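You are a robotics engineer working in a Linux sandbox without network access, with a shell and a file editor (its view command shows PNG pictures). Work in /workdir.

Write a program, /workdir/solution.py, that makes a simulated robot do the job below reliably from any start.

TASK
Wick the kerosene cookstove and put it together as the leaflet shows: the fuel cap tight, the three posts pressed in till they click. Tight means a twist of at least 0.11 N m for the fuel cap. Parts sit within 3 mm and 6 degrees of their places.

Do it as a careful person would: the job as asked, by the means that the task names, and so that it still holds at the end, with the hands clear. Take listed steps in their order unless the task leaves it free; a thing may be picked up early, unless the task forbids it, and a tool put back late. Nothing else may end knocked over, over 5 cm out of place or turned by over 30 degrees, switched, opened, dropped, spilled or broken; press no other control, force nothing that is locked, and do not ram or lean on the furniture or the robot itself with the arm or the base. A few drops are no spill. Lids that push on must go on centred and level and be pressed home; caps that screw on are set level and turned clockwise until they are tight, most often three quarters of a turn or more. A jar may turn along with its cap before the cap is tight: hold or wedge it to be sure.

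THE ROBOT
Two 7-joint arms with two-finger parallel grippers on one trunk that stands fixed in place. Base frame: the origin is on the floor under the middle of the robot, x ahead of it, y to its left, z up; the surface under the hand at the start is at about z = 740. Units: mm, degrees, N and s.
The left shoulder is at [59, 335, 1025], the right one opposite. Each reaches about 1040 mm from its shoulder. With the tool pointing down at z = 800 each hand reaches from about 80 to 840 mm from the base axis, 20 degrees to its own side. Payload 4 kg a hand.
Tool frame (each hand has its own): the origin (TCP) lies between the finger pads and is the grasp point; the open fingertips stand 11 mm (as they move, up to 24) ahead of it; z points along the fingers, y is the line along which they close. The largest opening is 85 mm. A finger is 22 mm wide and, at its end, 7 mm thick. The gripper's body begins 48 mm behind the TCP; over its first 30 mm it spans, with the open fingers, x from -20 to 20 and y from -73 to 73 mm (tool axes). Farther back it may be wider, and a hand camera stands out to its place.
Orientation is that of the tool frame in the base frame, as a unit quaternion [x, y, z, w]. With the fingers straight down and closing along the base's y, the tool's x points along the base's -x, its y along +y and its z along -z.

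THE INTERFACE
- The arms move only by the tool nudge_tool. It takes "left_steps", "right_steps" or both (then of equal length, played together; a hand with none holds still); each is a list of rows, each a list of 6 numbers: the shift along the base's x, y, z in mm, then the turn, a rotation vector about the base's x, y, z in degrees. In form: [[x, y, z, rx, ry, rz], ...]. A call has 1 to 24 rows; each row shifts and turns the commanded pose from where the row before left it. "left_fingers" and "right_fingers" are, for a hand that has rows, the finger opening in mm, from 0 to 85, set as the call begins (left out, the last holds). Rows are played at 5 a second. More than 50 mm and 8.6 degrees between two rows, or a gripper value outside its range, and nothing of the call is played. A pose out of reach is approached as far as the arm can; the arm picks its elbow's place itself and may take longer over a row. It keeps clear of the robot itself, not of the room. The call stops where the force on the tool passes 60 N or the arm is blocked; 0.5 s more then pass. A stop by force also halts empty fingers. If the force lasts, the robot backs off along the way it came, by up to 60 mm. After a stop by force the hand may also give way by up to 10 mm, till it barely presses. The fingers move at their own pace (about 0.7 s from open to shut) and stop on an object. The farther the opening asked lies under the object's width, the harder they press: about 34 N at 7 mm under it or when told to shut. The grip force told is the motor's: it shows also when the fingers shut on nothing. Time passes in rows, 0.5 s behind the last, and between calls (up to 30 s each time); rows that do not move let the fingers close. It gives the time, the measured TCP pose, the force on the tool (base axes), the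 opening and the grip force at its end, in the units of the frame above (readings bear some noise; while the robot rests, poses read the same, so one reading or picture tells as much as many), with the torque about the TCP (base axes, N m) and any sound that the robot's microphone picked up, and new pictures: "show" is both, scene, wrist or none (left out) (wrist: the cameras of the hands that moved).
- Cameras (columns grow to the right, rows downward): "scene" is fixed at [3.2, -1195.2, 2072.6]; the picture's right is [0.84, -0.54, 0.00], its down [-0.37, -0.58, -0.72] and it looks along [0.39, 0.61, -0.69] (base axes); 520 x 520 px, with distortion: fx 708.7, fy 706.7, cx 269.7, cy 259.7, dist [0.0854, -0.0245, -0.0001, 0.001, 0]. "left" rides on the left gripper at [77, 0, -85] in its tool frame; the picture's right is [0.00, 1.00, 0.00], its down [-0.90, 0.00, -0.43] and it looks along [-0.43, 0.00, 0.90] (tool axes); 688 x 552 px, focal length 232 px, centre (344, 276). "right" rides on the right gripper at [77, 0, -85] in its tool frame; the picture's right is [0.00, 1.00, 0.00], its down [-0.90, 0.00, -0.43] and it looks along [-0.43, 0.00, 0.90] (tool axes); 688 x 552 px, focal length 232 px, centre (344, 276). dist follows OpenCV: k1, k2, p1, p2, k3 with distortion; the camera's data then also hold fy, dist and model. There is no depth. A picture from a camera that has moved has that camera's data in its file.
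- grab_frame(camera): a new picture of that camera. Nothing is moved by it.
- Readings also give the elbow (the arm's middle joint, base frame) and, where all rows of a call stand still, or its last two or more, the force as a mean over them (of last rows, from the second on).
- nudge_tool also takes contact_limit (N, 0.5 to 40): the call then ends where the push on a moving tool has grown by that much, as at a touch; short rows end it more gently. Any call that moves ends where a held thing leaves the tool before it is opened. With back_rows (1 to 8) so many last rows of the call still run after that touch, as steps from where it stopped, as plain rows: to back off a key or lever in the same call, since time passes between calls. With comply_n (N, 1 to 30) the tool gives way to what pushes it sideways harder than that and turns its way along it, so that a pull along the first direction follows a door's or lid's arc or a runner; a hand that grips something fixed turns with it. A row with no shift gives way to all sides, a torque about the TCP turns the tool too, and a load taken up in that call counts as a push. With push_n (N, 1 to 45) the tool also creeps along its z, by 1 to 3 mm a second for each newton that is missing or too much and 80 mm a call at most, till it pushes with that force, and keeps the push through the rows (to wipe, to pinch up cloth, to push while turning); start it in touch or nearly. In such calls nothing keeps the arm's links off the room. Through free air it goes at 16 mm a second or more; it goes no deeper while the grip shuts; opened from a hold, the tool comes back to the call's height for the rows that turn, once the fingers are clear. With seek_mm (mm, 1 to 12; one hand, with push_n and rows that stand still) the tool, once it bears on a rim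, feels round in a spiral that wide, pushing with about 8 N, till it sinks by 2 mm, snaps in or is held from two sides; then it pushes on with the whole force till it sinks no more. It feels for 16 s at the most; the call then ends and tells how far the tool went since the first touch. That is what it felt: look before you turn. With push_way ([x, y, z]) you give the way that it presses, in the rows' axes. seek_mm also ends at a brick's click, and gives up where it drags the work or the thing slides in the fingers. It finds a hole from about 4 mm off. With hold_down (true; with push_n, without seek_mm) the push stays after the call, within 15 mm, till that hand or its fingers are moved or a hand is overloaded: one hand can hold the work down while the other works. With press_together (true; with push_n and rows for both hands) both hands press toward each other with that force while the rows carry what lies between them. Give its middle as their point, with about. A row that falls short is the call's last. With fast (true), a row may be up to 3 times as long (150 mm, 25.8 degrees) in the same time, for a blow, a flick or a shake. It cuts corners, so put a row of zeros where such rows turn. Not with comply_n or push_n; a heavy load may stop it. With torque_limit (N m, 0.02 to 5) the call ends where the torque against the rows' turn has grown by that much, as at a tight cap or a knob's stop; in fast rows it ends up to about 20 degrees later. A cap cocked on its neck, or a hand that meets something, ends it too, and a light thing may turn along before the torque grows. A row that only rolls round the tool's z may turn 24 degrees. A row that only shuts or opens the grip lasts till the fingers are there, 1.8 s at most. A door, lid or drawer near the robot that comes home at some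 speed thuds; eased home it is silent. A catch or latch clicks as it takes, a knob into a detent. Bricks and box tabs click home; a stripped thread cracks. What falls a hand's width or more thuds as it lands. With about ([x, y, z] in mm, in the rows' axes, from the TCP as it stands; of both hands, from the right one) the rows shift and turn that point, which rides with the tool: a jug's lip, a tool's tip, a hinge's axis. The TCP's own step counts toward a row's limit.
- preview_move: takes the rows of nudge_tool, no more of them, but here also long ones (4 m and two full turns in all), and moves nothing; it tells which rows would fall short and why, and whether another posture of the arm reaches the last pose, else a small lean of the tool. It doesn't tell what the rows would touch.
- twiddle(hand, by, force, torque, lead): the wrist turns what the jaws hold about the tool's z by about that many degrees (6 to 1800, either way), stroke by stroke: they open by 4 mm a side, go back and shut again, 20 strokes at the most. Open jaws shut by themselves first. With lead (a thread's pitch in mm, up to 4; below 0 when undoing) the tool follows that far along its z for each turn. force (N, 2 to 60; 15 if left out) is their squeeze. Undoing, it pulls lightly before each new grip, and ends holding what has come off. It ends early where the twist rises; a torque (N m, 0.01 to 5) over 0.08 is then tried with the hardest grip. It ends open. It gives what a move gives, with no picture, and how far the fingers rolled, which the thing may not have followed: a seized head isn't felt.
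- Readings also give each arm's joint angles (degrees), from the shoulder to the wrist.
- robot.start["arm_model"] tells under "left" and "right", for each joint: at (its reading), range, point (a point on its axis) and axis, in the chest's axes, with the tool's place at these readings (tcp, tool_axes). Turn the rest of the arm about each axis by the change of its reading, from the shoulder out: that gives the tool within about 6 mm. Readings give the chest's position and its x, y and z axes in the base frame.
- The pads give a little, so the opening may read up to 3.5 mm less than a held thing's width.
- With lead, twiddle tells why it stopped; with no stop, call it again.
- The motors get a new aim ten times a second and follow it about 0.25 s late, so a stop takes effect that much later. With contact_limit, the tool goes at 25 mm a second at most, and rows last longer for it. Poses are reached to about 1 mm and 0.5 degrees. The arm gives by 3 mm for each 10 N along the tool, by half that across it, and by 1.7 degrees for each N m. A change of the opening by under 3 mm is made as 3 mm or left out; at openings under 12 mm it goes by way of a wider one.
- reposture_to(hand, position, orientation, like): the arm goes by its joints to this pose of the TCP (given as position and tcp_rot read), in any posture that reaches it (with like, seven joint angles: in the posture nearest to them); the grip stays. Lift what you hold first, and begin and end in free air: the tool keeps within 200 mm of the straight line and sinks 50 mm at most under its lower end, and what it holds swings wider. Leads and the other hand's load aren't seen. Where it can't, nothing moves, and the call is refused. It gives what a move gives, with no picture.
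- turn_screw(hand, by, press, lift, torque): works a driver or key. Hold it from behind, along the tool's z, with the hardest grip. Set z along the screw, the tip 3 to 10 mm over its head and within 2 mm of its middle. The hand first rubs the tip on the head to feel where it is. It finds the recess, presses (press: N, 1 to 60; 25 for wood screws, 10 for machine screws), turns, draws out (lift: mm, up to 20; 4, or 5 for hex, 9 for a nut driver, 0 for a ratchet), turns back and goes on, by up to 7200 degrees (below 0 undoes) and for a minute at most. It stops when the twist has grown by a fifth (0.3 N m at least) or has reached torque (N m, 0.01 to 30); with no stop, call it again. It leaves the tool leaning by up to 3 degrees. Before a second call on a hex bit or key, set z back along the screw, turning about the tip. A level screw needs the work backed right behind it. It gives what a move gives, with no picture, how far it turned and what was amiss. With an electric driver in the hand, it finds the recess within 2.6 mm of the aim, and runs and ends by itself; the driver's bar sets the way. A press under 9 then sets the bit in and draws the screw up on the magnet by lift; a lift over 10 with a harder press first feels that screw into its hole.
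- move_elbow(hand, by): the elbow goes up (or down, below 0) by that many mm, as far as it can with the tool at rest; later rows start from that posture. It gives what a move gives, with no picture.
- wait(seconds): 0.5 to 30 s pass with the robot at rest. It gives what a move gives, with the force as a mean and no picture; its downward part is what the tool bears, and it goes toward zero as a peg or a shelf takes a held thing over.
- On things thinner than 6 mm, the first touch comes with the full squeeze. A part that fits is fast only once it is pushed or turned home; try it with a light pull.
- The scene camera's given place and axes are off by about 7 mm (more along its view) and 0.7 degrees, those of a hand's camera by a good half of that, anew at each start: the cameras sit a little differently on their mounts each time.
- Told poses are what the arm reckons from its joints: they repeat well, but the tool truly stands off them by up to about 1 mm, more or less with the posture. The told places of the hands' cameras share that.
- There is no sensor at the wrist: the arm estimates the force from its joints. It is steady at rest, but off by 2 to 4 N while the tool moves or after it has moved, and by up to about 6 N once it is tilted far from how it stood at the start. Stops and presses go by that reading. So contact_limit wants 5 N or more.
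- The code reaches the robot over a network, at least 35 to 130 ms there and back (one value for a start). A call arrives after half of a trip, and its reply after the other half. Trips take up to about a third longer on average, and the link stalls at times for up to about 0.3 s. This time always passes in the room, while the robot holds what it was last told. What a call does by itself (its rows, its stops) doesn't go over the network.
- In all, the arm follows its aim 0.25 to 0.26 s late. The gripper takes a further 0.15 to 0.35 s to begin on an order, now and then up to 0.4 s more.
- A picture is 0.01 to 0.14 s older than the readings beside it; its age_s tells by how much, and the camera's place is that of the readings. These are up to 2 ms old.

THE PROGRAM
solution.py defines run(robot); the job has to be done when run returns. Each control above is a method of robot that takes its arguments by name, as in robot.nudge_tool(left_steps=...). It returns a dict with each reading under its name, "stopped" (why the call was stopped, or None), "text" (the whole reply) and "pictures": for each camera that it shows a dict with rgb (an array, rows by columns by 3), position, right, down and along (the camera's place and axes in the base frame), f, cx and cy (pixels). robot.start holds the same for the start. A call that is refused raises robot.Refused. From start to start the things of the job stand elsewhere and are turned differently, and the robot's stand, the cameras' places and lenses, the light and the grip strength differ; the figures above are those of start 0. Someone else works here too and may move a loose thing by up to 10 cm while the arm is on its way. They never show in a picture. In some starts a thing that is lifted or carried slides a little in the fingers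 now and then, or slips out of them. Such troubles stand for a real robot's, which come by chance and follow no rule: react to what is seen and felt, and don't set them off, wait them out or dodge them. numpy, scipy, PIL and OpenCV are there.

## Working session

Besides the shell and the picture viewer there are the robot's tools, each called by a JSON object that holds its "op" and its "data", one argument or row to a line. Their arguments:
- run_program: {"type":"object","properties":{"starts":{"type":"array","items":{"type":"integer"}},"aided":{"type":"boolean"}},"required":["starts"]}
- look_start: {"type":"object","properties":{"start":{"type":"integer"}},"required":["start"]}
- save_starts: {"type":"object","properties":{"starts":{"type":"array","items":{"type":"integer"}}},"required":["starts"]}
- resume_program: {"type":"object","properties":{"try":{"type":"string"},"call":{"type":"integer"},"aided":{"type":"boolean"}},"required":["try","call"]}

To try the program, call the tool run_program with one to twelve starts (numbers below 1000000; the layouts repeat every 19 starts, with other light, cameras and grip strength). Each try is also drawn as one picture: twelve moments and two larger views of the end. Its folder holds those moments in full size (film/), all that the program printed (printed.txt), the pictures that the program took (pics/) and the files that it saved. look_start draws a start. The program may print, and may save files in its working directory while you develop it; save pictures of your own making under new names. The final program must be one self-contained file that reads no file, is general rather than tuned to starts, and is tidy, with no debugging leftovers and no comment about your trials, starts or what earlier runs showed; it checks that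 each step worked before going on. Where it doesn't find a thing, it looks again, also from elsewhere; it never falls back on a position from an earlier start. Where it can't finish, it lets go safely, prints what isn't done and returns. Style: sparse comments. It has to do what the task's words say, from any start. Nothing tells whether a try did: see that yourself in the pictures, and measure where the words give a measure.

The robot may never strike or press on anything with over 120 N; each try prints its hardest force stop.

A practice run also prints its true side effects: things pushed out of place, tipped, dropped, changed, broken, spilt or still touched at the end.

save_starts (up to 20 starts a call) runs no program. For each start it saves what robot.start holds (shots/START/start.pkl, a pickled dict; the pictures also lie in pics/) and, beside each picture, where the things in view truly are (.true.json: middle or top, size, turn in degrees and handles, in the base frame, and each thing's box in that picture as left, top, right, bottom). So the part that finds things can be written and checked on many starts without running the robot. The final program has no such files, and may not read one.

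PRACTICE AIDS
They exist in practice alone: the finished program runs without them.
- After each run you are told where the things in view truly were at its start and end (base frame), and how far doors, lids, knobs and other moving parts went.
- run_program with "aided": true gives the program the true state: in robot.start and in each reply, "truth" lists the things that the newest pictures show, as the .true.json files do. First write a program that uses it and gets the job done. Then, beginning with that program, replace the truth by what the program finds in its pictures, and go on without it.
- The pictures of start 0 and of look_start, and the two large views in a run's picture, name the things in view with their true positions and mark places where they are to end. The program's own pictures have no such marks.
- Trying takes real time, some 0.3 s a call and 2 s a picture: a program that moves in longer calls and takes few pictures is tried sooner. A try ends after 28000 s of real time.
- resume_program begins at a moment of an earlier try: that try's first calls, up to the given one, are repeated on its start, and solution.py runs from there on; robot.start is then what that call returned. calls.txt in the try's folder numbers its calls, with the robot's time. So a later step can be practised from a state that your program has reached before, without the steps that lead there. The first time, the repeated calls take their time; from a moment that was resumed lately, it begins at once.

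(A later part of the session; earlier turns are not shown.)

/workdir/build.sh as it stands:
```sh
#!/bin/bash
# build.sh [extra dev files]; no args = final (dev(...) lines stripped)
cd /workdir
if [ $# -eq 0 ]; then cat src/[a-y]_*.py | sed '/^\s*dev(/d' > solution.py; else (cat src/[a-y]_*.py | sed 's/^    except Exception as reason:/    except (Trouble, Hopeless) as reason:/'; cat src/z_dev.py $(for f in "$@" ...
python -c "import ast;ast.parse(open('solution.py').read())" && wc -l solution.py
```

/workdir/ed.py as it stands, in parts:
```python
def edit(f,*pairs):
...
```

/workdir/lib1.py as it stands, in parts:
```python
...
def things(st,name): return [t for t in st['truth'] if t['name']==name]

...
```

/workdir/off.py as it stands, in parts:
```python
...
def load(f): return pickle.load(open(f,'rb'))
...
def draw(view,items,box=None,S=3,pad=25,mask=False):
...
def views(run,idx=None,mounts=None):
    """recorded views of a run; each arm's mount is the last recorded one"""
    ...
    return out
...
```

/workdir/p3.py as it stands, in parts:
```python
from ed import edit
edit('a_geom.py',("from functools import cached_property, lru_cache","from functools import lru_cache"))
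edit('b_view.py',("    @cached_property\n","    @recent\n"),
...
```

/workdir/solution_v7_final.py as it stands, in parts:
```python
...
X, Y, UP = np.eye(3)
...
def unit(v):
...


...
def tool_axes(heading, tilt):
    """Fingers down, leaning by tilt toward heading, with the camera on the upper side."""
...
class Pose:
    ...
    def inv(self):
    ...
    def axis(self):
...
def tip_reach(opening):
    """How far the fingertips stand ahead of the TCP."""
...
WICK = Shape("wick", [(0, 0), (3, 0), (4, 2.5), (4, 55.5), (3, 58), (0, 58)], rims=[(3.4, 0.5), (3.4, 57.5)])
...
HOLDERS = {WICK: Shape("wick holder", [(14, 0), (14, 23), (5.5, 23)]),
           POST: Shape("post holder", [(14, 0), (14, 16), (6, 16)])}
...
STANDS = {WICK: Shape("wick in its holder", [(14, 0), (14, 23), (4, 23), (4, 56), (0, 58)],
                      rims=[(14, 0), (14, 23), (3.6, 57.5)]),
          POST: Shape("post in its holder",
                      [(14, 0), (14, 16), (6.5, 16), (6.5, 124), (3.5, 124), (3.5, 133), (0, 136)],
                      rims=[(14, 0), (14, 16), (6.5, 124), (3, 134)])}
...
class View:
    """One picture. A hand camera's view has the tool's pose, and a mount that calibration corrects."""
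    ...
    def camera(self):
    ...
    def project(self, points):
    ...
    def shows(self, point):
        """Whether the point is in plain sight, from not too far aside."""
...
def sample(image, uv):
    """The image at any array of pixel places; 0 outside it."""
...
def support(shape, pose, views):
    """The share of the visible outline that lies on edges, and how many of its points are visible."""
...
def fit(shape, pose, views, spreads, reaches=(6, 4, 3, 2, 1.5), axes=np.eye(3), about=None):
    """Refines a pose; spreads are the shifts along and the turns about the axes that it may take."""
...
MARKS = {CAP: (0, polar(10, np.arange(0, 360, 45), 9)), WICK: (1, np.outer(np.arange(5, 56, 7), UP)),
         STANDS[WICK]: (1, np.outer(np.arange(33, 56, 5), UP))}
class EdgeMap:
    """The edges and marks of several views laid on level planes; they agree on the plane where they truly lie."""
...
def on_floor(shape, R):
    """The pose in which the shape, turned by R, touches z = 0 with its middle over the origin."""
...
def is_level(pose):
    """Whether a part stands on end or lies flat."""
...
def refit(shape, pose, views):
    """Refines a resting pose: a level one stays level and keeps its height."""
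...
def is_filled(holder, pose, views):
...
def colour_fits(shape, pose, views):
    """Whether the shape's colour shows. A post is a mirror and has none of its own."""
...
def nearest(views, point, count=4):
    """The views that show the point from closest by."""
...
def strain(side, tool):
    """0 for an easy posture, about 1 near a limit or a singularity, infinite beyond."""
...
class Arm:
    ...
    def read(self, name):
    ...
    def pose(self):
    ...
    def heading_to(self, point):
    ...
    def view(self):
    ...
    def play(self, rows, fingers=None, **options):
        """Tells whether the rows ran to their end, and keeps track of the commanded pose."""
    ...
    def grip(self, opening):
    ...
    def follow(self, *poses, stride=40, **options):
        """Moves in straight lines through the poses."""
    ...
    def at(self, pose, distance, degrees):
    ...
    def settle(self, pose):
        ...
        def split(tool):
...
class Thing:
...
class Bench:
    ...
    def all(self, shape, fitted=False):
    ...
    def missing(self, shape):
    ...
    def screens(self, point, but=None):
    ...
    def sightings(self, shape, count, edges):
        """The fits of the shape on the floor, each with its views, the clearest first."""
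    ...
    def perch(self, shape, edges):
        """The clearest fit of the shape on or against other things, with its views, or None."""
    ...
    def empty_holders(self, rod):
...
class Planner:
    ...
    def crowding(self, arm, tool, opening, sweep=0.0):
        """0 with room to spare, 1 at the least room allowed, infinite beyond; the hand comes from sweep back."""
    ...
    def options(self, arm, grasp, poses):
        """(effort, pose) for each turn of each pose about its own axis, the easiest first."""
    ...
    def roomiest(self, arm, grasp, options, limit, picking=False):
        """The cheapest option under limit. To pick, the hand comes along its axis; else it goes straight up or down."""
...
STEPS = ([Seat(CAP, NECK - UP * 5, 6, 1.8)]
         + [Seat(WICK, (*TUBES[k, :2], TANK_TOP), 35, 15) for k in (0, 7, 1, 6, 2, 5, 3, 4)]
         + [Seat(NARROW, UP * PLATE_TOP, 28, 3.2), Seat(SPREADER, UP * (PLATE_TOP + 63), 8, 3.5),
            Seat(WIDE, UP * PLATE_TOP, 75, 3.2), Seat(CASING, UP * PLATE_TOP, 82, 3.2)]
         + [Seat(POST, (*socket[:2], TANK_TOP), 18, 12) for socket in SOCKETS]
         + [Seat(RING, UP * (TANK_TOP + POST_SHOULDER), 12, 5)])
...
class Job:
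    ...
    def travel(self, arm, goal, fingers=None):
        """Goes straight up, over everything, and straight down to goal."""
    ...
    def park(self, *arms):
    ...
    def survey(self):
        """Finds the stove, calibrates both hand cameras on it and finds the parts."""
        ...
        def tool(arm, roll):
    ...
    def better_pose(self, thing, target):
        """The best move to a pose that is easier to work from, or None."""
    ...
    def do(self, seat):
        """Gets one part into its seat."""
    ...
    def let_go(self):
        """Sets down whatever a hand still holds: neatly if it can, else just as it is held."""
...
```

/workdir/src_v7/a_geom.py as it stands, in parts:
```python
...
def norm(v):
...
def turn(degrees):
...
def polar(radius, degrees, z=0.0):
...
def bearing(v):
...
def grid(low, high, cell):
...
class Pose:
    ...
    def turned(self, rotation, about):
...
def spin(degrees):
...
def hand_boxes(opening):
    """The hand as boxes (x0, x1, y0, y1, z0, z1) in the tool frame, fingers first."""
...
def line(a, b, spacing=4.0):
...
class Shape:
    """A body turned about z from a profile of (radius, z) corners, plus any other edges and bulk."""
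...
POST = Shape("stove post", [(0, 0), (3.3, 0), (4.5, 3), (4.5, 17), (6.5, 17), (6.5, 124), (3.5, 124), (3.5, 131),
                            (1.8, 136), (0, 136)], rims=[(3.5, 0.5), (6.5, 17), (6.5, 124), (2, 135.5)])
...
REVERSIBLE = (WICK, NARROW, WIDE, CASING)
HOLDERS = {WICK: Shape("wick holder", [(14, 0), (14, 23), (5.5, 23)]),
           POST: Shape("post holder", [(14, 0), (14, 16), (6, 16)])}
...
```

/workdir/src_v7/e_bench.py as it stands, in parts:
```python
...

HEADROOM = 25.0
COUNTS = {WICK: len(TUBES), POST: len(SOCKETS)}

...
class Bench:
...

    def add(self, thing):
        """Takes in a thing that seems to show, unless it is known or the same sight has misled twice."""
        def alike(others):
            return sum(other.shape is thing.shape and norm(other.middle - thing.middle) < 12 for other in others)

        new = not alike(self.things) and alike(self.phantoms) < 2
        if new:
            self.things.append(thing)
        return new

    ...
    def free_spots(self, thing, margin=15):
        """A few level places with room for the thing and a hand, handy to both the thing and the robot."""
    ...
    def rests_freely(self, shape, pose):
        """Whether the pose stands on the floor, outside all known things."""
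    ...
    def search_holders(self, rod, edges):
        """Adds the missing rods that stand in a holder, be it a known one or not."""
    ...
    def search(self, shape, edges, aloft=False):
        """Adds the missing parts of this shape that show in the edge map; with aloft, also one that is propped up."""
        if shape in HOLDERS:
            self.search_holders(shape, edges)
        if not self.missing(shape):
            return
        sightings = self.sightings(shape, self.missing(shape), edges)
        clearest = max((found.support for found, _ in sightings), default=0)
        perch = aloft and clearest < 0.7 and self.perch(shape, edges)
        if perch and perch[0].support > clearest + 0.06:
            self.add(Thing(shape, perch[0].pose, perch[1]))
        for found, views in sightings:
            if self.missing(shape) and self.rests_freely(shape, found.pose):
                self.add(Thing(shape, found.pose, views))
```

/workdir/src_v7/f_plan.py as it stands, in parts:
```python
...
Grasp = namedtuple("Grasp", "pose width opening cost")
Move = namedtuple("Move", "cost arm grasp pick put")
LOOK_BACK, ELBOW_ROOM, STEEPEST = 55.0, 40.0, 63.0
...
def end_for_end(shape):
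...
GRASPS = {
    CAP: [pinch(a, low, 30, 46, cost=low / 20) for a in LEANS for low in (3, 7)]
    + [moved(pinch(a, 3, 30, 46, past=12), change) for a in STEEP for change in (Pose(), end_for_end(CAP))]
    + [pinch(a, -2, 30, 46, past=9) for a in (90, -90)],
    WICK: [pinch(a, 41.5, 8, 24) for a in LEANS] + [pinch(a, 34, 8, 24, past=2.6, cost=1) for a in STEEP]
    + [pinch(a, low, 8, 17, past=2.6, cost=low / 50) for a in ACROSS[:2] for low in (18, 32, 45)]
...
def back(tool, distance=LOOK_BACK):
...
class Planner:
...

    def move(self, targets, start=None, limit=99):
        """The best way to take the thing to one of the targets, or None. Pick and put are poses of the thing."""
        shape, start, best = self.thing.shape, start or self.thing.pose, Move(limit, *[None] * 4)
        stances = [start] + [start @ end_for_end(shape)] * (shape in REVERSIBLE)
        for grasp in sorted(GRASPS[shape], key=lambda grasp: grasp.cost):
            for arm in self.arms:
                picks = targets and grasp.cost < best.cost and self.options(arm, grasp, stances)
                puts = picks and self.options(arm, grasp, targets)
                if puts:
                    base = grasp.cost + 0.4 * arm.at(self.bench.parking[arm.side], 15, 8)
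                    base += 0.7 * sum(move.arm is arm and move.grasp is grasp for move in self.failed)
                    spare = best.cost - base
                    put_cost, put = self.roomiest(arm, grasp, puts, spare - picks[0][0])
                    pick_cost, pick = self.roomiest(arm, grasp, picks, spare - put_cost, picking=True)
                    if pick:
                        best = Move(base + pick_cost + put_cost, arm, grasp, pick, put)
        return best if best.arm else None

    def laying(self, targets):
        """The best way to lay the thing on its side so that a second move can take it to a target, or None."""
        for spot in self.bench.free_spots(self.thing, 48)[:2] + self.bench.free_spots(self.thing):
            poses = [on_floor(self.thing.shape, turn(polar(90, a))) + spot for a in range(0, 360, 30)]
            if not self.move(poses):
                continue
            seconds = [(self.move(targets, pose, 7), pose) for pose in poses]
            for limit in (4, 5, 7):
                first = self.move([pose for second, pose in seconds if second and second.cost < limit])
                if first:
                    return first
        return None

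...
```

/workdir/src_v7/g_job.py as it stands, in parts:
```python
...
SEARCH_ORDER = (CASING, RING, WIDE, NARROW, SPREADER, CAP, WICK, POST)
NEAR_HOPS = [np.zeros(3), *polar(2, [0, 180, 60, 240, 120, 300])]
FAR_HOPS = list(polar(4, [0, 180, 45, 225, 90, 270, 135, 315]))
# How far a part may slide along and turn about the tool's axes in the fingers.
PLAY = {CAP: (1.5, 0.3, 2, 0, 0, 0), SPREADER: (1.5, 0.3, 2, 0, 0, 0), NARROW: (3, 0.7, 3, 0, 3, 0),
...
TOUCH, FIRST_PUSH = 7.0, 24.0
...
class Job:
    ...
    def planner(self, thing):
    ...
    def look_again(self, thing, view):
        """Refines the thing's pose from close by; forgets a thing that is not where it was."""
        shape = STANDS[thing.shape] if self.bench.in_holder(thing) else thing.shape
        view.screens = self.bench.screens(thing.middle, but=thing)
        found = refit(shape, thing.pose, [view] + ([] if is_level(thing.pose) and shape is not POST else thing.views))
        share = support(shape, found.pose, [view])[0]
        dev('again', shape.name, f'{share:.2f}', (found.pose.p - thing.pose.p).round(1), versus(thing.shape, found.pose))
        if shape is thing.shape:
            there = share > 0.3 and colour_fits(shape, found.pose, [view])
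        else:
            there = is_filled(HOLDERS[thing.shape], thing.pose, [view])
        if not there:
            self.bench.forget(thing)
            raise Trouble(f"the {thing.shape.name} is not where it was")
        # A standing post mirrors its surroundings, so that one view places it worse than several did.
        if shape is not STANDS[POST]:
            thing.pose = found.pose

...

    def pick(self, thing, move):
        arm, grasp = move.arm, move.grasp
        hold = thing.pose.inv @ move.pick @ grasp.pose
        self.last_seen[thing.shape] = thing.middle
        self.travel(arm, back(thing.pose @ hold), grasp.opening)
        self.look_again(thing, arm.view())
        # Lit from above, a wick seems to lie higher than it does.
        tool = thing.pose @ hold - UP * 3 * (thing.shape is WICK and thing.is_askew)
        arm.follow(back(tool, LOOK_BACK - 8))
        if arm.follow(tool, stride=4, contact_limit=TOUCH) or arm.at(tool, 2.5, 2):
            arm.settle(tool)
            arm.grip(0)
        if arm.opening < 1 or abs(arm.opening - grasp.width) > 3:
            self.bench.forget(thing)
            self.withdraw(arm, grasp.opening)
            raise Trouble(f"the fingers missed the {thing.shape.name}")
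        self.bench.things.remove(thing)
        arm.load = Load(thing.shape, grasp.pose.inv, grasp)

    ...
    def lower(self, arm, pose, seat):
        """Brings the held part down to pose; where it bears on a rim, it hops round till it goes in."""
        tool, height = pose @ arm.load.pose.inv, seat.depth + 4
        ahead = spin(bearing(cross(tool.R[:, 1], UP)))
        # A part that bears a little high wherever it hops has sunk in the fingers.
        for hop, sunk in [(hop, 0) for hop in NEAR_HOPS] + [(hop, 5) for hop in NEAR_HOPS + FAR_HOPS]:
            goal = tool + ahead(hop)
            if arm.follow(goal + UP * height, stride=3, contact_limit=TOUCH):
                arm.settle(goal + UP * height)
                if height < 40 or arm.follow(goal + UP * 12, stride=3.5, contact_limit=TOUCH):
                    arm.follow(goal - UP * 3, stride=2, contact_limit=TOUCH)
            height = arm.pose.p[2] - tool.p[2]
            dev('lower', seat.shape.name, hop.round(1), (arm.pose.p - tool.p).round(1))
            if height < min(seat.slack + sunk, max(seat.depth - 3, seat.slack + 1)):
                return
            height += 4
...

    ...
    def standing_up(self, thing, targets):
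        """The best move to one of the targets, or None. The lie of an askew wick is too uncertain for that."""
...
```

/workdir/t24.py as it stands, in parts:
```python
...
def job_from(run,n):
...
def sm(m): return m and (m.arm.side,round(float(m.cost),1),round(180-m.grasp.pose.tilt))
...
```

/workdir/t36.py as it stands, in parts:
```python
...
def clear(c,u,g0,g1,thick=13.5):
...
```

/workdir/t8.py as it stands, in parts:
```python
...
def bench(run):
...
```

```bash
cd /workdir && cat > t38.py <<'EOF'
from t24 import *
import json
def plain(run,dev,names,opening=85):
    V=views('runs/'+dev,{1,10,48,49}); out=[]
    for n in names:
        side=n.split('_')[1]; ref=[v for v in V.values() if v.arm.side==side][0]
        d=json.load(open(f'runs/{run}/pics/{n}.json')); d['rgb']=np.array(Image.open(f'runs/{run}/pics/{n}.png').convert('RGB'))
        v=View(d); nominal=ref.tool.inv@ref.told; ref.arm.pose=v.told@nominal.inv; ref.arm.opening=opening; out.append(View(d,ref.arm))
    return out
def dev(*a,**k): print('   ',*a) if not k else None
import off; off.dev=dev
if __name__=='__main__':
    J=job_from('036_start215',48); B=J.bench; B.things=[t for t in B.things if t.shape is not WICK or t.fitted]; print([(t.shape.name[:6],t.pose.p.round(1).tolist()) for t in B.all(HOLDERS[WICK])],B.missing(WICK))
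    for names in (['363_left','365_left','367_left','369_left'],['405_left','407_left','409_left','411_left'],['483_left','485_left','487_left','489_left']):
        V=plain('035_start215','036_start215',names); m=np.mean([v.tool.p for v in V],0)
        E=EdgeMap(V,m[:2]-260,m[:2]+260,990)
        for h in B.all(HOLDERS[WICK]):
            vs=[v for v in nearest(V,h.middle,3) if v.shows(h.middle)]
            if vs and is_filled(h.shape,h.pose,vs): print('filled',h.pose.p.round(),[round(float(sample(v.marks,v.project(h.pose(MARKS[STANDS[WICK]][1])))[:,1].mean()),2) for v in vs])
        for f,vs in B.sightings(WICK,1,E): print('floor',f.pose(WICK.middle).round(1),round(f.pose.tilt),round(f.support,2))
        t0=time.time(); p=B.perch(WICK,E); print('perch',p and (p[0].pose(WICK.middle).round(1),p[0].pose.axis.round(2),round(p[0].support,2)),round(time.time()-t0))
        if p:
            t=Thing(WICK,p[0].pose); B.things.append(t); print(sm(J.better_pose(t,B.stove.pose@Pose(STEPS[8].place)))); B.things.remove(t)
EOF
python3 t38.py
```

```text
[('wick h', [543.5, 298.7, 752.0]), ('wick h', [542.8, 203.4, 752.0]), ('wick h', [495.7, 299.3, 752.0]), ('wick h', [544.0, 155.2, 752.0]), ('wick h', [496.0, 155.8, 752.0]), ('wick h', [495.3, 251.3, 752.0]), ('wick h', [495.3, 204.0, 752.0]), ('wick h', [543.4, 250.8, 752.0])] 1
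filled [543. 203. 752.] [1.0, 1.0, 0.76]
filled [543. 251. 752.] [0.95, 0.58, 0.25]
    search wick [0.39]
floor [474.  229.2 756. ] 90 0.39
    perch wick [(np.float64(0.84), 170, [-79, 236, 28], 85), (np.float64(0.78), 171, [-79, 236, 30], 83), (np.float64(0.55), 179, [-76, 239, 42], 58), (np.float64(0.54), 179, [-81, 235, 43], 63), (np.float64(0.48), 134, [-78, 248, 28], 36), (np.float64(0.44), 135, [51, 10, 98], 60)]
perch (array([545.6, 225.7, 780. ]), array([-0.09, -0.99,  0.09]), np.float64(0.84)) 4
('right', 5.2, 58)
filled [543. 203. 752.] [1.0, 0.76, 0.98]
filled [543. 251. 752.] [0.7, 1.0, 0.16]
    search wick [0.4]
floor [472.7 190.4 752.1] 90 0.4
    perch wick [(np.float64(0.85), 170, [-79, 236, 28], 85), (np.float64(0.8), 171, [-79, 236, 30], 84), (np.float64(0.57), 179, [-77, 239, 43], 57), (np.float64(0.54), 178, [-77, 233, 43], 58), (np.float64(0.44), 160, [-82, 224, 43], 33), (np.float64(0.37), 84, [-82, 233, 4], 90)]
perch (array([545.5, 225.6, 780. ]), array([-0.09, -0.99,  0.09]), np.float64(0.85)) 4
('right', 5.3, 58)
filled [543. 203. 752.] [1.0, 1.0, 0.73]
filled [543. 251. 752.] [1.0, 0.6, 0.21]
    search wick [0.36 0.32]
    perch wick [(np.float64(0.79), 171, [-79, 236, 30], 83), (np.float64(0.79), 170, [-79, 236, 30], 85), (np.float64(0.54), 178, [-77, 232, 43], 56), (np.float64(0.5), 107, [-82, 239, 14], 72), (np.float64(0.47), 159, [-77, 246, 34], 40), (np.float64(0.38), 180, [-52, -5, 105], 69)]
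perch (array([545.4, 225.5, 782. ]), array([-0.09, -0.99,  0.12]), np.float64(0.79)) 4
('right', 5.3, 58)
```

```bash
cd /workdir && cat > t39.py <<'EOF'
from t38 import *
J=job_from('036_start215',48); B=J.bench; B.things=[t for t in B.things if t.shape is not WICK or t.fitted]
ims=[]
for names,close,op in ((['465_left','467_left','469_left','471_left'],'477_right',70),(['483_left','485_left','487_left','489_left'],'492_left',85),(['512_left','514_left','516_left','518_left'],'524_right',24)):
    V=plain('035_start215','036_start215',names); m=np.mean([v.tool.p for v in V],0); print(names,m.round())
    E=EdgeMap(V,m[:2]-260,m[:2]+260,990)
    for f,vs in B.sightings(WICK,1,E): print('floor',f.pose(WICK.middle).round(1),round(f.pose.tilt),round(f.support,2))
    p=B.perch(WICK,E)
    if p:
        t=Thing(WICK,p[0].pose,p[1]); B.things.append(t); v=plain('035_start215','036_start215',[close],op)[0]; print('tool',v.tool.p.round(),v.tool.axis.round(2))
        v.screens=B.screens(t.middle,but=t); f=refit(WICK,t.pose,[v]+t.views); print('again',f.pose(WICK.middle).round(1),f.pose.axis.round(2),support(WICK,f.pose,[v]),colour_fits(WICK,f.pose,[v]))
        ims.append(draw(v,[(WICK,f.pose)],S=-400)); B.things.remove(t)
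cat(ims,cols=3)
EOF
python3 t39.py | cut -c1-250
```

```text
['465_left', '467_left', '469_left', '471_left'] [ 515.  225. 1020.]
    search wick [0.41]
floor [473.5 177.2 756. ] 90 0.41
    perch wick [(np.float64(0.88), 170, [-79, 236, 28], 87), (np.float64(0.84), 170, [-79, 236, 30], 85), (np.float64(0.59), 133, [-81, 239, 18], 75), (np.float64(0.58), 179, [-81, 234, 44], 58), (np.float64(0.57), 179, [-77, 238, 43], 62), (np.floatTraceback (most recent call last):
  File "/workdir/t39.py", line 10, in <module>
    t=Thing(WICK,p[0].pose,p[1]); B.things.append(t); v=plain('035_start215','036_start215',[close],op)[0]; print('tool',v.tool.p.round(),v.tool.axis.round(2))
                                                        ~~~~~^^^^^^^^^^^^^^^^^^^^^^^^^^^^^^^^^^^^^^^^^^
  File "/workdir/t38.py", line 6, in plain
    side=n.split('_')[1]; ref=[v for v in V.values() if v.arm.side==side][0]
                              ~~~~~~~~~~~~~~~~~~~~~~~~~~~~~~~~~~~~~~~~~~~^^^
IndexError: list index out of range
```

```bash
cd /workdir && sed -i 's/{1,10,48,49}/{1,13,48,49}/; s/def dev(\*a,\*\*k): print.*/def dev(*a,**k): pass/' t38.py && python3 t39.py | cut -c1-250
```

```text
['465_left', '467_left', '469_left', '471_left'] [ 515.  225. 1020.]
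floor [473.5 177.2 756. ] 90 0.41
tool [540. 174. 854.] [ 0.05  0.48 -0.88]
again [545.4 225.6 779.6] [-0.1  -0.99  0.04] (np.float64(0.14124911163556586), 44) True
['483_left', '485_left', '487_left', '489_left'] [ 515.  226. 1020.]
tool [ 594.  192. 1020.] [ 0.33 -0.   -0.95]
again [545.4 225.4 779.3] [-0.09 -0.99  0.04] (np.float64(0.7862417430791374), 43) True
['512_left', '514_left', '516_left', '518_left'] [ 508.  291. 1020.]
floor [472.5 191.9 752.3] 91 0.38
tool [ 596. -211. 1020.] [ 0.33 -0.   -0.94]
again [545.4 225.3 779.6] [0.1 1.  0. ] (np.float64(0.16669979139059804), 47) True
```

```bash
cd /workdir && cat > x_probe.py <<'EOF'


def run(robot):
    job = Job(robot); job.survey()
    job.do(STEPS[1])
    h = job.bench.empty_holders(WICK)[0]; arm = job.arms[0]
    others = np.mean([o.pose.p for o in job.bench.all(HOLDERS[WICK])], 0); print('holder', h.pose.p.round(1), others.round(1))
    R = tool_axes(0, 0); sy = np.sign((h.pose.p - others)[1]); sx = np.sign((h.pose.p - others)[0]); o = 12.5
    job.travel(arm, Pose(h.pose.p + (0, sy * 40, 100), R), o); arm.grip(o); g = arm.opening / 2; print('opening', arm.opening)
    for dx, t in [(0, t) for t in (6, 8, 10, 12, 14, 16, 18, 20)] + [(w, -2) for w in (9, 10, 11, 12)] + [(14 + w, -3) for w in (5, 7, 9)]:
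        if t > 0: off = (0, sy * (14 + g + t), 0)
        elif t == -2: off = (sx * (14 + dx), sy * g * 1.5, 0)
        else: off = (sx * dx, sy * (g + 7.5 + 13.5), 0)
        tool = Pose(h.pose.p + off + UP * (2 + tip_reach(o)), R)
        arm.follow(tool + UP * 30); arm.settle(tool + UP * 30); f0 = arm.read('ft_force')
        ok = arm.follow(tool, stride=2, contact_limit=5)
        print(dx, t, ok, (arm.pose.p - tool.p).round(1), (arm.read('ft_force') - f0).round(1))
        arm.follow(tool + UP * 30)
EOF
./build.sh x_probe.py
```

```text
1803 solution.py
```

{"op": "run_program", "data": {
  "starts": [215],
  "aided": true
}}

```text
start 215: the program ran to its end; ended at 196 s after 119 calls; force stops 0; side effects: none; picture: runs/037_start215/film.png
truly, at the start (base frame, mm): cotton wick middle [545.0, 155.0, 781.0], turned -90.0 degrees; cotton wick middle [545.0, 203.0, 781.0], turned -90.0 degrees; cotton wick middle [545.0, 251.0, 781.0], turned -90.0 degrees; cotton wick middle [545.0, 299.0, 781.0], turned -90.0 degrees; cotton wick middle [497.0, 155.0, 781.0], turned -90.0 degrees; cotton wick middle [497.0, 203.0, 781.0], turned -90.0 degrees; cotton wick middle [497.0, 251.0, 781.0], turned -90.0 degrees; cotton wick middle [497.0, 299.0, 781.0], turned -90.0 degrees; narrow flame sleeve middle [625.0, -258.0, 787.0], turned 0.0 degrees; flame spreader middle [557.0, -346.0, 764.0], turned 2.0 degrees; wide flame sleeve middle [766.0, -411.0, 789.0], turned 79.0 degrees; burner casing middle [728.0, -205.0, 799.0], turned -90.0 degrees; pot ring middle [685.0, 250.0, 764.0], turned -90.0 degrees; fuel cap middle [514.0, -457.0, 749.0], turned -7.0 degrees; stove post middle [515.0, -170.0, 820.0], turned -90.0 degrees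; stove post middle [515.0, -230.0, 820.0], turned -90.0 degrees
truly, at the end (base frame, mm): cotton wick middle [545.0, 155.0, 781.0], turned -90.0 degrees; cotton wick middle [545.0, 203.0, 781.0], turned -90.0 degrees; cotton wick middle [545.0, 251.0, 781.0], turned -90.0 degrees; cotton wick middle [545.0, 299.0, 781.0], turned -90.0 degrees; cotton wick middle [661.0, -10.0, 841.0], turned -151.0 degrees; narrow flame sleeve middle [625.0, -258.0, 787.0], turned 0.0 degrees; flame spreader middle [557.0, -346.0, 764.0], turned 2.0 degrees; wide flame sleeve middle [766.0, -411.0, 789.0], turned 79.0 degrees; burner casing middle [728.0, -205.0, 799.0], turned -90.0 degrees; pot ring middle [685.0, 250.0, 764.0], turned -90.0 degrees; fuel cap middle [514.0, -457.0, 749.0], turned -7.0 degrees; stove post middle [515.0, -170.0, 820.0], turned -90.0 degrees; stove post middle [515.0, -230.0, 820.0], turned -90.0 degrees; stove post middle [515.0, -290.0, 820.0], turned -90.0 degrees; kerosene stove tank middle [625.0, -10.0, 801.0], turned -90.0 degrees; wick parts board middle [630.0, -10.0, 757.0], turned -90.0 degrees
holder [495.5 155.6 752. ] [519.4 227.3 752. ]
opening 12.2
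0 6 False [ 0.2 -0.2 19.6] [ 0.  -0.4  1.7]
0 8 False [-0.4 -0.5 14.1] [-0.6 -0.5 -0.2]
0 10 False [-0.5  0.1 13.8] [-1.1  1.8  1. ]
0 12 False [ 0.1  0.5 13.9] [-2.2  2.2  0.8]
0 14 True [ 0.  -0.1 -0. ] [ 0.2 -1.6 -1.4]
0 16 True [ 0.2  0.2 -0.4] [-3.5  0.3  2.5]
0 18 True [ 0.2  0.3 -0.7] [-1.2  2.   2.2]
0 20 True [-0.1 -0.3 -0.6] [-0.7 -2.7  0.7]
9 -2 False [ 0.  -0.3 19.8] [-2.   0.3  0.5]
10 -2 True [-0.4  0.4 -0.5] [-3.1 -1.2 -0.7]
11 -2 True [ 0.  -0.4 -0.4] [ 0.4  1.9 -0.9]
12 -2 True [-0.3  0.2 -0.9] [2.  1.3 2.4]
19 -3 True [ 0.3 -0.4 -0.7] [1.4 0.2 2.7]
21 -3 True [ 0.3 -0.2  0.5] [0.9 1.6 1.1]
23 -3 True [-0.4  0.1 -0.4] [ 1.  -1.1 -0.3]
```

```bash
cd /workdir && cat ed.py && python3 - <<'EOF'
from ed import edit
edit('a_geom.py',
('''HOLDERS = {WICK: Shape("wick holder", [(14, 0), (14, 23), (5.5, 23)]),''',
 '''HOLDERS = {WICK: Shape("wick holder", [(14, 0), (14, 23), (5.5, 23)], bulk=[polar(14, np.arange(0, 360, 5), 23)]),'''))
edit('e_bench.py',
('''HEADROOM = 25.0
''','''HEADROOM, CLEAR = 25.0, 0.65
'''),
('''    def add(self, thing):
        """Takes in a thing that seems to show, unless it is known or the same sight has misled twice."""
''','''    def add(self, thing, clear=False):
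        """Takes in a thing that seems to show, unless it is known or the same sight has misled too often."""
'''),
('''alike(self.phantoms) < 2
''','''alike(self.phantoms) < (5 if clear else 2)
'''),
('''        if shape in HOLDERS:
            self.search_holders(shape, edges)
        if not self.missing(shape):
            return
        sightings = self.sightings(shape, self.missing(shape), edges)
        clearest = max((found.support for found, _ in sightings), default=0)
        perch = aloft and clearest < 0.7 and self.perch(shape, edges)
        if perch and perch[0].support > clearest + 0.06:
            self.add(Thing(shape, perch[0].pose, perch[1]))
        for found, views in sightings:
            if self.missing(shape) and self.rests_freely(shape, found.pose):
                self.add(Thing(shape, found.pose, views))
''','''        if shape in HOLDERS and not aloft:
            self.search_holders(shape, edges)
        if not self.missing(shape):
            return
        sightings = self.sightings(shape, self.missing(shape), edges)
        clearest = max((found.support for found, _ in sightings), default=0)
        perch = aloft and clearest < 0.7 and self.perch(shape, edges)
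        if perch and perch[0].support > clearest + 0.06:
            sightings.insert(0, perch)

        def take(sighting):
            found, views = sighting
            if self.missing(shape) and (sighting is perch or self.rests_freely(shape, found.pose)):
                self.add(Thing(shape, found.pose, views), found.support > CLEAR)

        if shape in HOLDERS and aloft:
            # A rod that lies across a holder hides its hole too, so it has to be counted first.
            for sighting in sightings:
                if sighting[0].support > CLEAR and 30 < sighting[0].pose.tilt < 150:
                    take(sighting)
            self.search_holders(shape, edges)
        for sighting in sightings:
            take(sighting)
'''))
edit('f_plan.py',
('''    def move(self, targets, start=None, limit=99):
        """The best way to take the thing to one of the targets, or None. Pick and put are poses of the thing."""
        shape, start, best = self.thing.shape, start or self.thing.pose, Move(limit, *[None] * 4)
        stances = [start] + [start @ end_for_end(shape)] * (shape in REVERSIBLE)
        for grasp in sorted(GRASPS[shape], key=lambda grasp: grasp.cost):
''','''    def holds(self, pose):
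        """Each grasp with the poses of the thing that it applies to."""
        shape = self.thing.shape
        return [(grasp, [pose] + [pose @ end_for_end(shape)] * (shape in REVERSIBLE)) for grasp in GRASPS[shape]]

    def fishing(self):
        """Holds from straight above for a wick in a tight spot; the closing fingers shift and turn it into line."""
        wick, rated = self.thing.pose @ spin(bearing(self.thing.pose.R[2])), []
        cloud = self.bench.cloud(but=self.thing)
        cloud = cloud[norm((cloud - self.thing.middle)[:, :2]) < 65]
        core = wick(np.outer(np.arange(1, WICK.height, 2), UP))
        lengthwise, aside = grid((-6, -4), (WICK.height + 6, 4), 1).reshape(-1, 2).T
        pivots, inward = wick(np.outer(lengthwise, UP)), np.clip(lengthwise, 4, WICK.height - 4)
        for skew in (0, 10, -10, 20, -20):
            R = tool_axes(bearing(wick.axis) + skew, 0)
            tips = pivots + np.outer(aside, R[:, 1])
            tips[:, 2] = wick(np.outer(inward, UP))[:, 2] - 2.6
            (x, y, z), (core_x, core_y, _) = (((points - tips[:, None]) @ R).T for points in (cloud, core))
            stray = np.where(np.abs(core_x) < 11, np.abs(core_y), 0).max(0)
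            for opening in (12.5, 15, 18, 21):
                room = np.minimum(opening / 2 - 3.3 - stray, 3)
                for _, half, _, outer, _, end in hand_boxes(opening)[:4:2]:
                    apart = np.hypot((np.abs(x) - half).clip(0), (np.abs(y) - outer).clip(0))
                    room = np.minimum(room, apart.min(0, where=z < end - tip_reach(opening) + 0.7, initial=3))
                costs = np.where(room > 0.7, 4 - room + abs(skew) / 40 + np.abs(lengthwise - inward) / 20, np.inf)
                k = np.argmin(costs)
                lined_up = wick.turned(UP * skew, pivots[k]) + aside[k] * R[:, 1]
                rated.append((costs[k], opening, lined_up, back(Pose(tips[k], R), tip_reach(8))))
        return [(Grasp(pose.inv @ tool @ spin(way), 8, opening, cost + 3), [pose])
                for cost, opening, pose, tool in sorted(rated, key=lambda hold: hold[0])[:4] for way in (0, 180)]

    def move(self, targets, holds=None, limit=99):
        """The best way to take the thing to one of the targets, or None. Pick and put are poses of the thing."""
        best = Move(limit, *[None] * 4)
        for grasp, stances in sorted(holds or self.holds(self.thing.pose), key=lambda hold: hold[0].cost):
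'''),
('''        for spot in self.bench.free_spots(self.thing, 48)[:2] + self.bench.free_spots(self.thing):
            poses = [on_floor(self.thing.shape, turn(polar(90, a))) + spot for a in range(0, 360, 30)]
            if not self.move(poses):
                continue
            seconds = [(self.move(targets, pose, 7), pose) for pose in poses]
            for limit in (4, 5, 7):
                first = self.move([pose for second, pose in seconds if second and second.cost < limit])
''','''        shape = self.thing.shape
        holds = self.holds(self.thing.pose) + (self.fishing() if shape is WICK else [])
        for spot in self.bench.free_spots(self.thing, 48)[:2] + self.bench.free_spots(self.thing):
            poses = [on_floor(shape, turn(polar(90, a))) + spot for a in range(0, 360, 30)]
            if not self.move(poses, holds):
                continue
            seconds = [(self.move(targets, self.holds(pose), 7), pose) for pose in poses]
            for limit in (4, 5, 7):
                first = self.move([pose for second, pose in seconds if second and second.cost < limit], holds)
'''))
edit('g_job.py',
('''        found = refit(shape, thing.pose, [view] + ([] if is_level(thing.pose) and shape is not POST else thing.views))
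''','''        older = [] if is_level(thing.pose) and shape is not POST else thing.views
        found = refit(shape, thing.pose, [view] + older)
        if older:
            # The older views may be off as a whole, above all those of the other arm.
            found = fit(shape, found.pose, [view], (2, 2, 0, 0, 0, 0), (5, 3, 2, 1.5), view.camera.R)
'''),
('''    def pick(self, thing, move):
''','''    def reach(self, arm, tool, hops):
        """Brings the open fingers to the pose; where they bear on something, they hop round till they get there."""
        distance = LOOK_BACK - 8
        for goal in (tool + hop for hop in hops):
            arm.follow(back(goal, distance))
            arm.settle(back(goal, distance))
            if arm.follow(goal, stride=4, contact_limit=TOUCH) or arm.at(goal, 2.5, 2):
                arm.settle(goal)
                return True
            distance = norm(arm.pose.p - goal.p) + 5
            dev('reach', (arm.pose.p - tool.p).round(1))
        return False

    def pick(self, thing, move):
'''),
('''        tool = thing.pose @ hold - UP * 3 * (thing.shape is WICK and thing.is_askew)
        arm.follow(back(tool, LOOK_BACK - 8))
        if arm.follow(tool, stride=4, contact_limit=TOUCH) or arm.at(tool, 2.5, 2):
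            arm.settle(tool)
            arm.grip(0)
''','''        tool = thing.pose @ hold - UP * 2 * (thing.shape is WICK and thing.is_askew)
        if self.reach(arm, tool, 0.6 * NEAR_HOPS if thing.shape is WICK else NEAR_HOPS[:1]):
            arm.grip(0)
'''),
('''NEAR_HOPS = [np.zeros(3), *polar(2, [0, 180, 60, 240, 120, 300])]
FAR_HOPS = list(polar(4, [0, 180, 45, 225, 90, 270, 135, 315]))
''','''NEAR_HOPS = np.vstack([np.zeros(3), polar(2, [0, 180, 60, 240, 120, 300])])
FAR_HOPS = polar(4, [0, 180, 45, 225, 90, 270, 135, 315])
'''),
('''for hop in NEAR_HOPS + FAR_HOPS]''','''for hop in (*NEAR_HOPS, *FAR_HOPS)]'''))
EOF
grep -n "\.move(" src/*.py x_*.py | cut -c1-160
cat > t40.py <<'EOF'
from t24 import *
rng=np.random.default_rng(0)
J=job_from('036_start215',48); B=J.bench; B.things=[t for t in B.things if t.shape is not WICK or t.fitted]
H=np.array([h.pose.p for h in B.all(HOLDERS[WICK])]); C=H.mean(0); target=B.stove.pose@Pose(STEPS[8].place)
def segd(c,u):
    d=(H-c)[:,:2]; t=np.clip(d@u[:2],-25,25); return norm(d-t[:,None]*u[:2]).min()
n=0
while n<int(sys.argv[1]):
    c=C+rng.uniform((-24,-72,4),(24,72,4)); a=rng.uniform(0,180); u=polar(1,a)
    if segd(c,u)<18: continue
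    n+=1; R=turn(polar(90,a+90)); t=Thing(WICK,Pose(c-R@WICK.middle,R)); B.things.append(t); t0=time.time()
    F=J.planner(t).fishing(); t1=time.time()
    m=J.standing_up(t,[target]) or J.better_pose(t,target); tool=m and m.pick@m.grasp.pose
    print((c-C)[:2].round(),round(a),round(F[0][0].cost,1),sm(m),m and (m.grasp.opening,round(m.put.tilt),round(180-tool.tilt),(m.put.p-C)[:2].round().tolist()),round(t1-t0,1),round(time.time()-t1,1),flush=True)
    B.things.remove(t)
EOF
python3 t40.py 14
```

```text
def edit(f,*pairs):
    f='/workdir/src/'+f; s=open(f).read()
    for a,b in pairs:
        if isinstance(a,tuple):
            i=s.index(a[0]); j=s.index(a[1],i) if a[1] else len(s); s=s[:i]+b+s[j:]
        else:
            assert a in s,(f,a); s=s.replace(a,b)
    open(f,'w').write(s)
src/f_plan.py:199:            if not self.move(poses, holds):
src/f_plan.py:201:            seconds = [(self.move(targets, self.holds(pose), 7), pose) for pose in poses]
src/f_plan.py:203:                first = self.move([pose for second, pose in seconds if second and second.cost < limit], holds)
src/f_plan.py:211:        return self.move([pose + spot for spot in self.bench.free_spots(self.thing)[:2] for pose in poses])
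src/g_job.py:403:        return None if thing.shape is WICK and thing.is_askew else self.planner(thing).move(targets)
src/g_job.py:426:            move = helps and self.planner(other).move(self.rests_for(other))
x_wdrop.py:24:        move = job.planner(thing).move([target])
[-3. 65.] 77 4.8 ('left', 6.6, 90) (21, 90, 0, [-16.0, 169.0]) 0.4 25.1
[ 6. 71.] 83 4.2 ('left', 6.1, 90) (21, 90, 0, [-16.0, 169.0]) 0.3 28.0
[-23.  52.] 172 4.3 ('right', 7.6, 58) (14, 0, 35, [69.0, -238.0]) 0.4 0.5
[ 21. -54.] 11 4.2 ('left', 5.3, 72) (17, 90, 18, [-16.0, 169.0]) 0.3 30.2
[18.  2.] 179 4.4 ('left', 6.1, 90) (21, 90, 0, [35.0, 198.0]) 0.5 31.8
[ 10. -48.] 164 6.5 ('right', 11.0, 90) (12.5, 90, 0, [-10.0, -726.0]) 0.4 22.8
[ 3. 11.] 95 6.1 ('left', 8.4, 90) (12.5, 90, 0, [35.0, 198.0]) 0.5 29.2
[  1. -59.] 103 6.1 ('right', 10.1, 90) (12.5, 90, 0, [-10.0, -668.0]) 0.4 17.9
[-0. 35.] 70 inf None None 0.5 25.1
[ 20. -54.] 13 4.4 ('left', 7.7, 58) (14, 0, 32, [69.0, -238.0]) 0.4 0.6
[ 0. 42.] 104 6.1 ('left', 8.5, 90) (12.5, 90, 0, [35.0, 169.0]) 0.5 31.9
[-15.  44.] 178 4.8 ('left', 7.5, 90) (12.5, 90, 0, [35.0, 169.0]) 0.5 32.5
[ 0. 36.] 86 5.2 ('left', 7.3, 90) (12.5, 90, 0, [-16.0, 169.0]) 0.5 31.8
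[ -1. -10.] 106 inf None None 0.5 30.6
```

```bash
cd /workdir && cat > t41.py <<'EOF'
from t24 import *
J=job_from('036_start215',48); B=J.bench; B.things=[t for t in B.things if t.shape is not WICK or t.fitted]
H=np.array([h.pose.p for h in B.all(HOLDERS[WICK])]); C=H.mean(0)
for c,a in (((10,-48,4),164),((1,-59,4),103)):
    R=turn(polar(90,a+90)); t=Thing(WICK,Pose(C+c-R@WICK.middle,R)); B.things.append(t); P=J.planner(t)
    print((np.array(B.free_spots(t,48))-C).round())
    for g,(p,) in P.fishing():
        tool=p@g.pose
        print(round(g.cost,1),g.opening,round(bearing(tool.R[:,0])),[(round(strain(a.side,tool),1),round(P.crowding(a,tool,g.opening,55),2),P.roomiest(a,g,P.options(a,g,[p]),99,True)[0]) for a in J.arms])
    B.things.remove(t)
EOF
python3 t41.py
```

```text
[[  50. -397.    0.]
 [ -10. -697.  -12.]
 [ 110. -697.  -12.]
 [ 210. -117.    0.]]
6.4 12.5 174 [(inf, np.float64(0.95), inf), (0.8, np.float64(0.95), np.float64(4.141649005854585))]
6.4 12.5 -6 [(0.1, np.float64(0.95), np.float64(1.480593735843)), (0.4, np.float64(0.95), np.float64(3.280491310971989))]
inf 12.5 164 [(inf, inf, inf), (1.1, inf, inf)]
inf 12.5 -16 [(0.0, inf, inf), (0.8, inf, inf)]
inf 15 164 [(inf, inf, inf), (1.1, inf, inf)]
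inf 15 -16 [(0.0, inf, inf), (0.8, inf, inf)]
inf 18 164 [(inf, inf, inf), (1.1, inf, inf)]
inf 18 -16 [(0.0, inf, inf), (0.8, inf, inf)]
[[ -10. -697.  -12.]
 [  50. -397.    0.]
 [ 110. -697.  -12.]
 [ 210. -117.    0.]]
6.1 12.5 93 [(0.3, np.float64(0.79), np.float64(1.7153185565830036)), (0.4, np.float64(0.79), np.float64(2.955518859568586))]
6.1 12.5 -87 [(0.1, np.float64(0.79), np.float64(1.2467966602579663)), (1.0, np.float64(0.79), np.float64(4.1282686061705895))]
6.2 15 93 [(0.3, np.float64(0.84), np.float64(1.787167765554771)), (0.4, np.float64(0.84), np.float64(3.053674129586005))]
6.2 15 -87 [(0.1, np.float64(0.84), np.float64(1.3196204855672053)), (1.0, np.float64(0.84), np.float64(4.224293477148038))]
inf 12.5 103 [(0.5, inf, inf), (0.1, inf, inf)]
inf 12.5 -77 [(0.0, inf, inf), (0.5, inf, inf)]
inf 15 103 [(0.5, inf, inf), (0.1, inf, inf)]
inf 15 -77 [(0.0, inf, inf), (0.5, inf, inf)]
```

```bash
cd /workdir && cat > x_wdrop4.py <<'EOF'


_RNG = []; _DROPS = [0]
_carry = Job.carry
class Again(Exception): pass
def _dropcarry(self, arm, pose, seat):
    if not _RNG: _RNG.append(np.random.default_rng(int(abs(arm.pose.p.sum()) * 10)))
    if _DROPS[0]:
        _DROPS[0] -= 1; print('drop'); rng = _RNG[0]; self.failed.clear(); self.bench.phantoms.clear()
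        C = np.mean([h.pose.p for h in self.bench.all(HOLDERS[WICK])], 0) + rng.uniform((-20, -55, 0), (20, 75, 0))
        tool = Pose(C + UP * rng.uniform(70, 170)) @ spin(arm.heading_to(C)) @ arm.load.grasp.pose
        self.travel(arm, tool); d = unit((pose.p - C) * (1, 1, 0)) * rng.uniform(0, 12)
        dev('DROP', 'wick', (arm.pose(arm.load.pose.p) - self.bench.stove.pose.p).round())
        try: arm.play([(*d, 0, 0, 0)] * 3, arm.load.grasp.width + 10); arm.play([np.zeros(6)], 0)
        except Slipped as s:
            self.last_seen[WICK] = s.place; raise Again()
    return _carry(self, arm, pose, seat)
Job.carry = _dropcarry
def run(robot):
    job = Job(robot); job.survey()
    for k, seat in enumerate(STEPS[1:9]):
        _DROPS[0] = {3: 1, 7: 4}.get(k, 0)
        while True:
            try: job.do(seat); break
            except Again: pass
            except Hopeless as e: print('HOPELESS', k, e); return
    job.let_go(); job.park(*job.arms)
EOF
./build.sh x_wdrop4.py
```

```text
1870 solution.py
```

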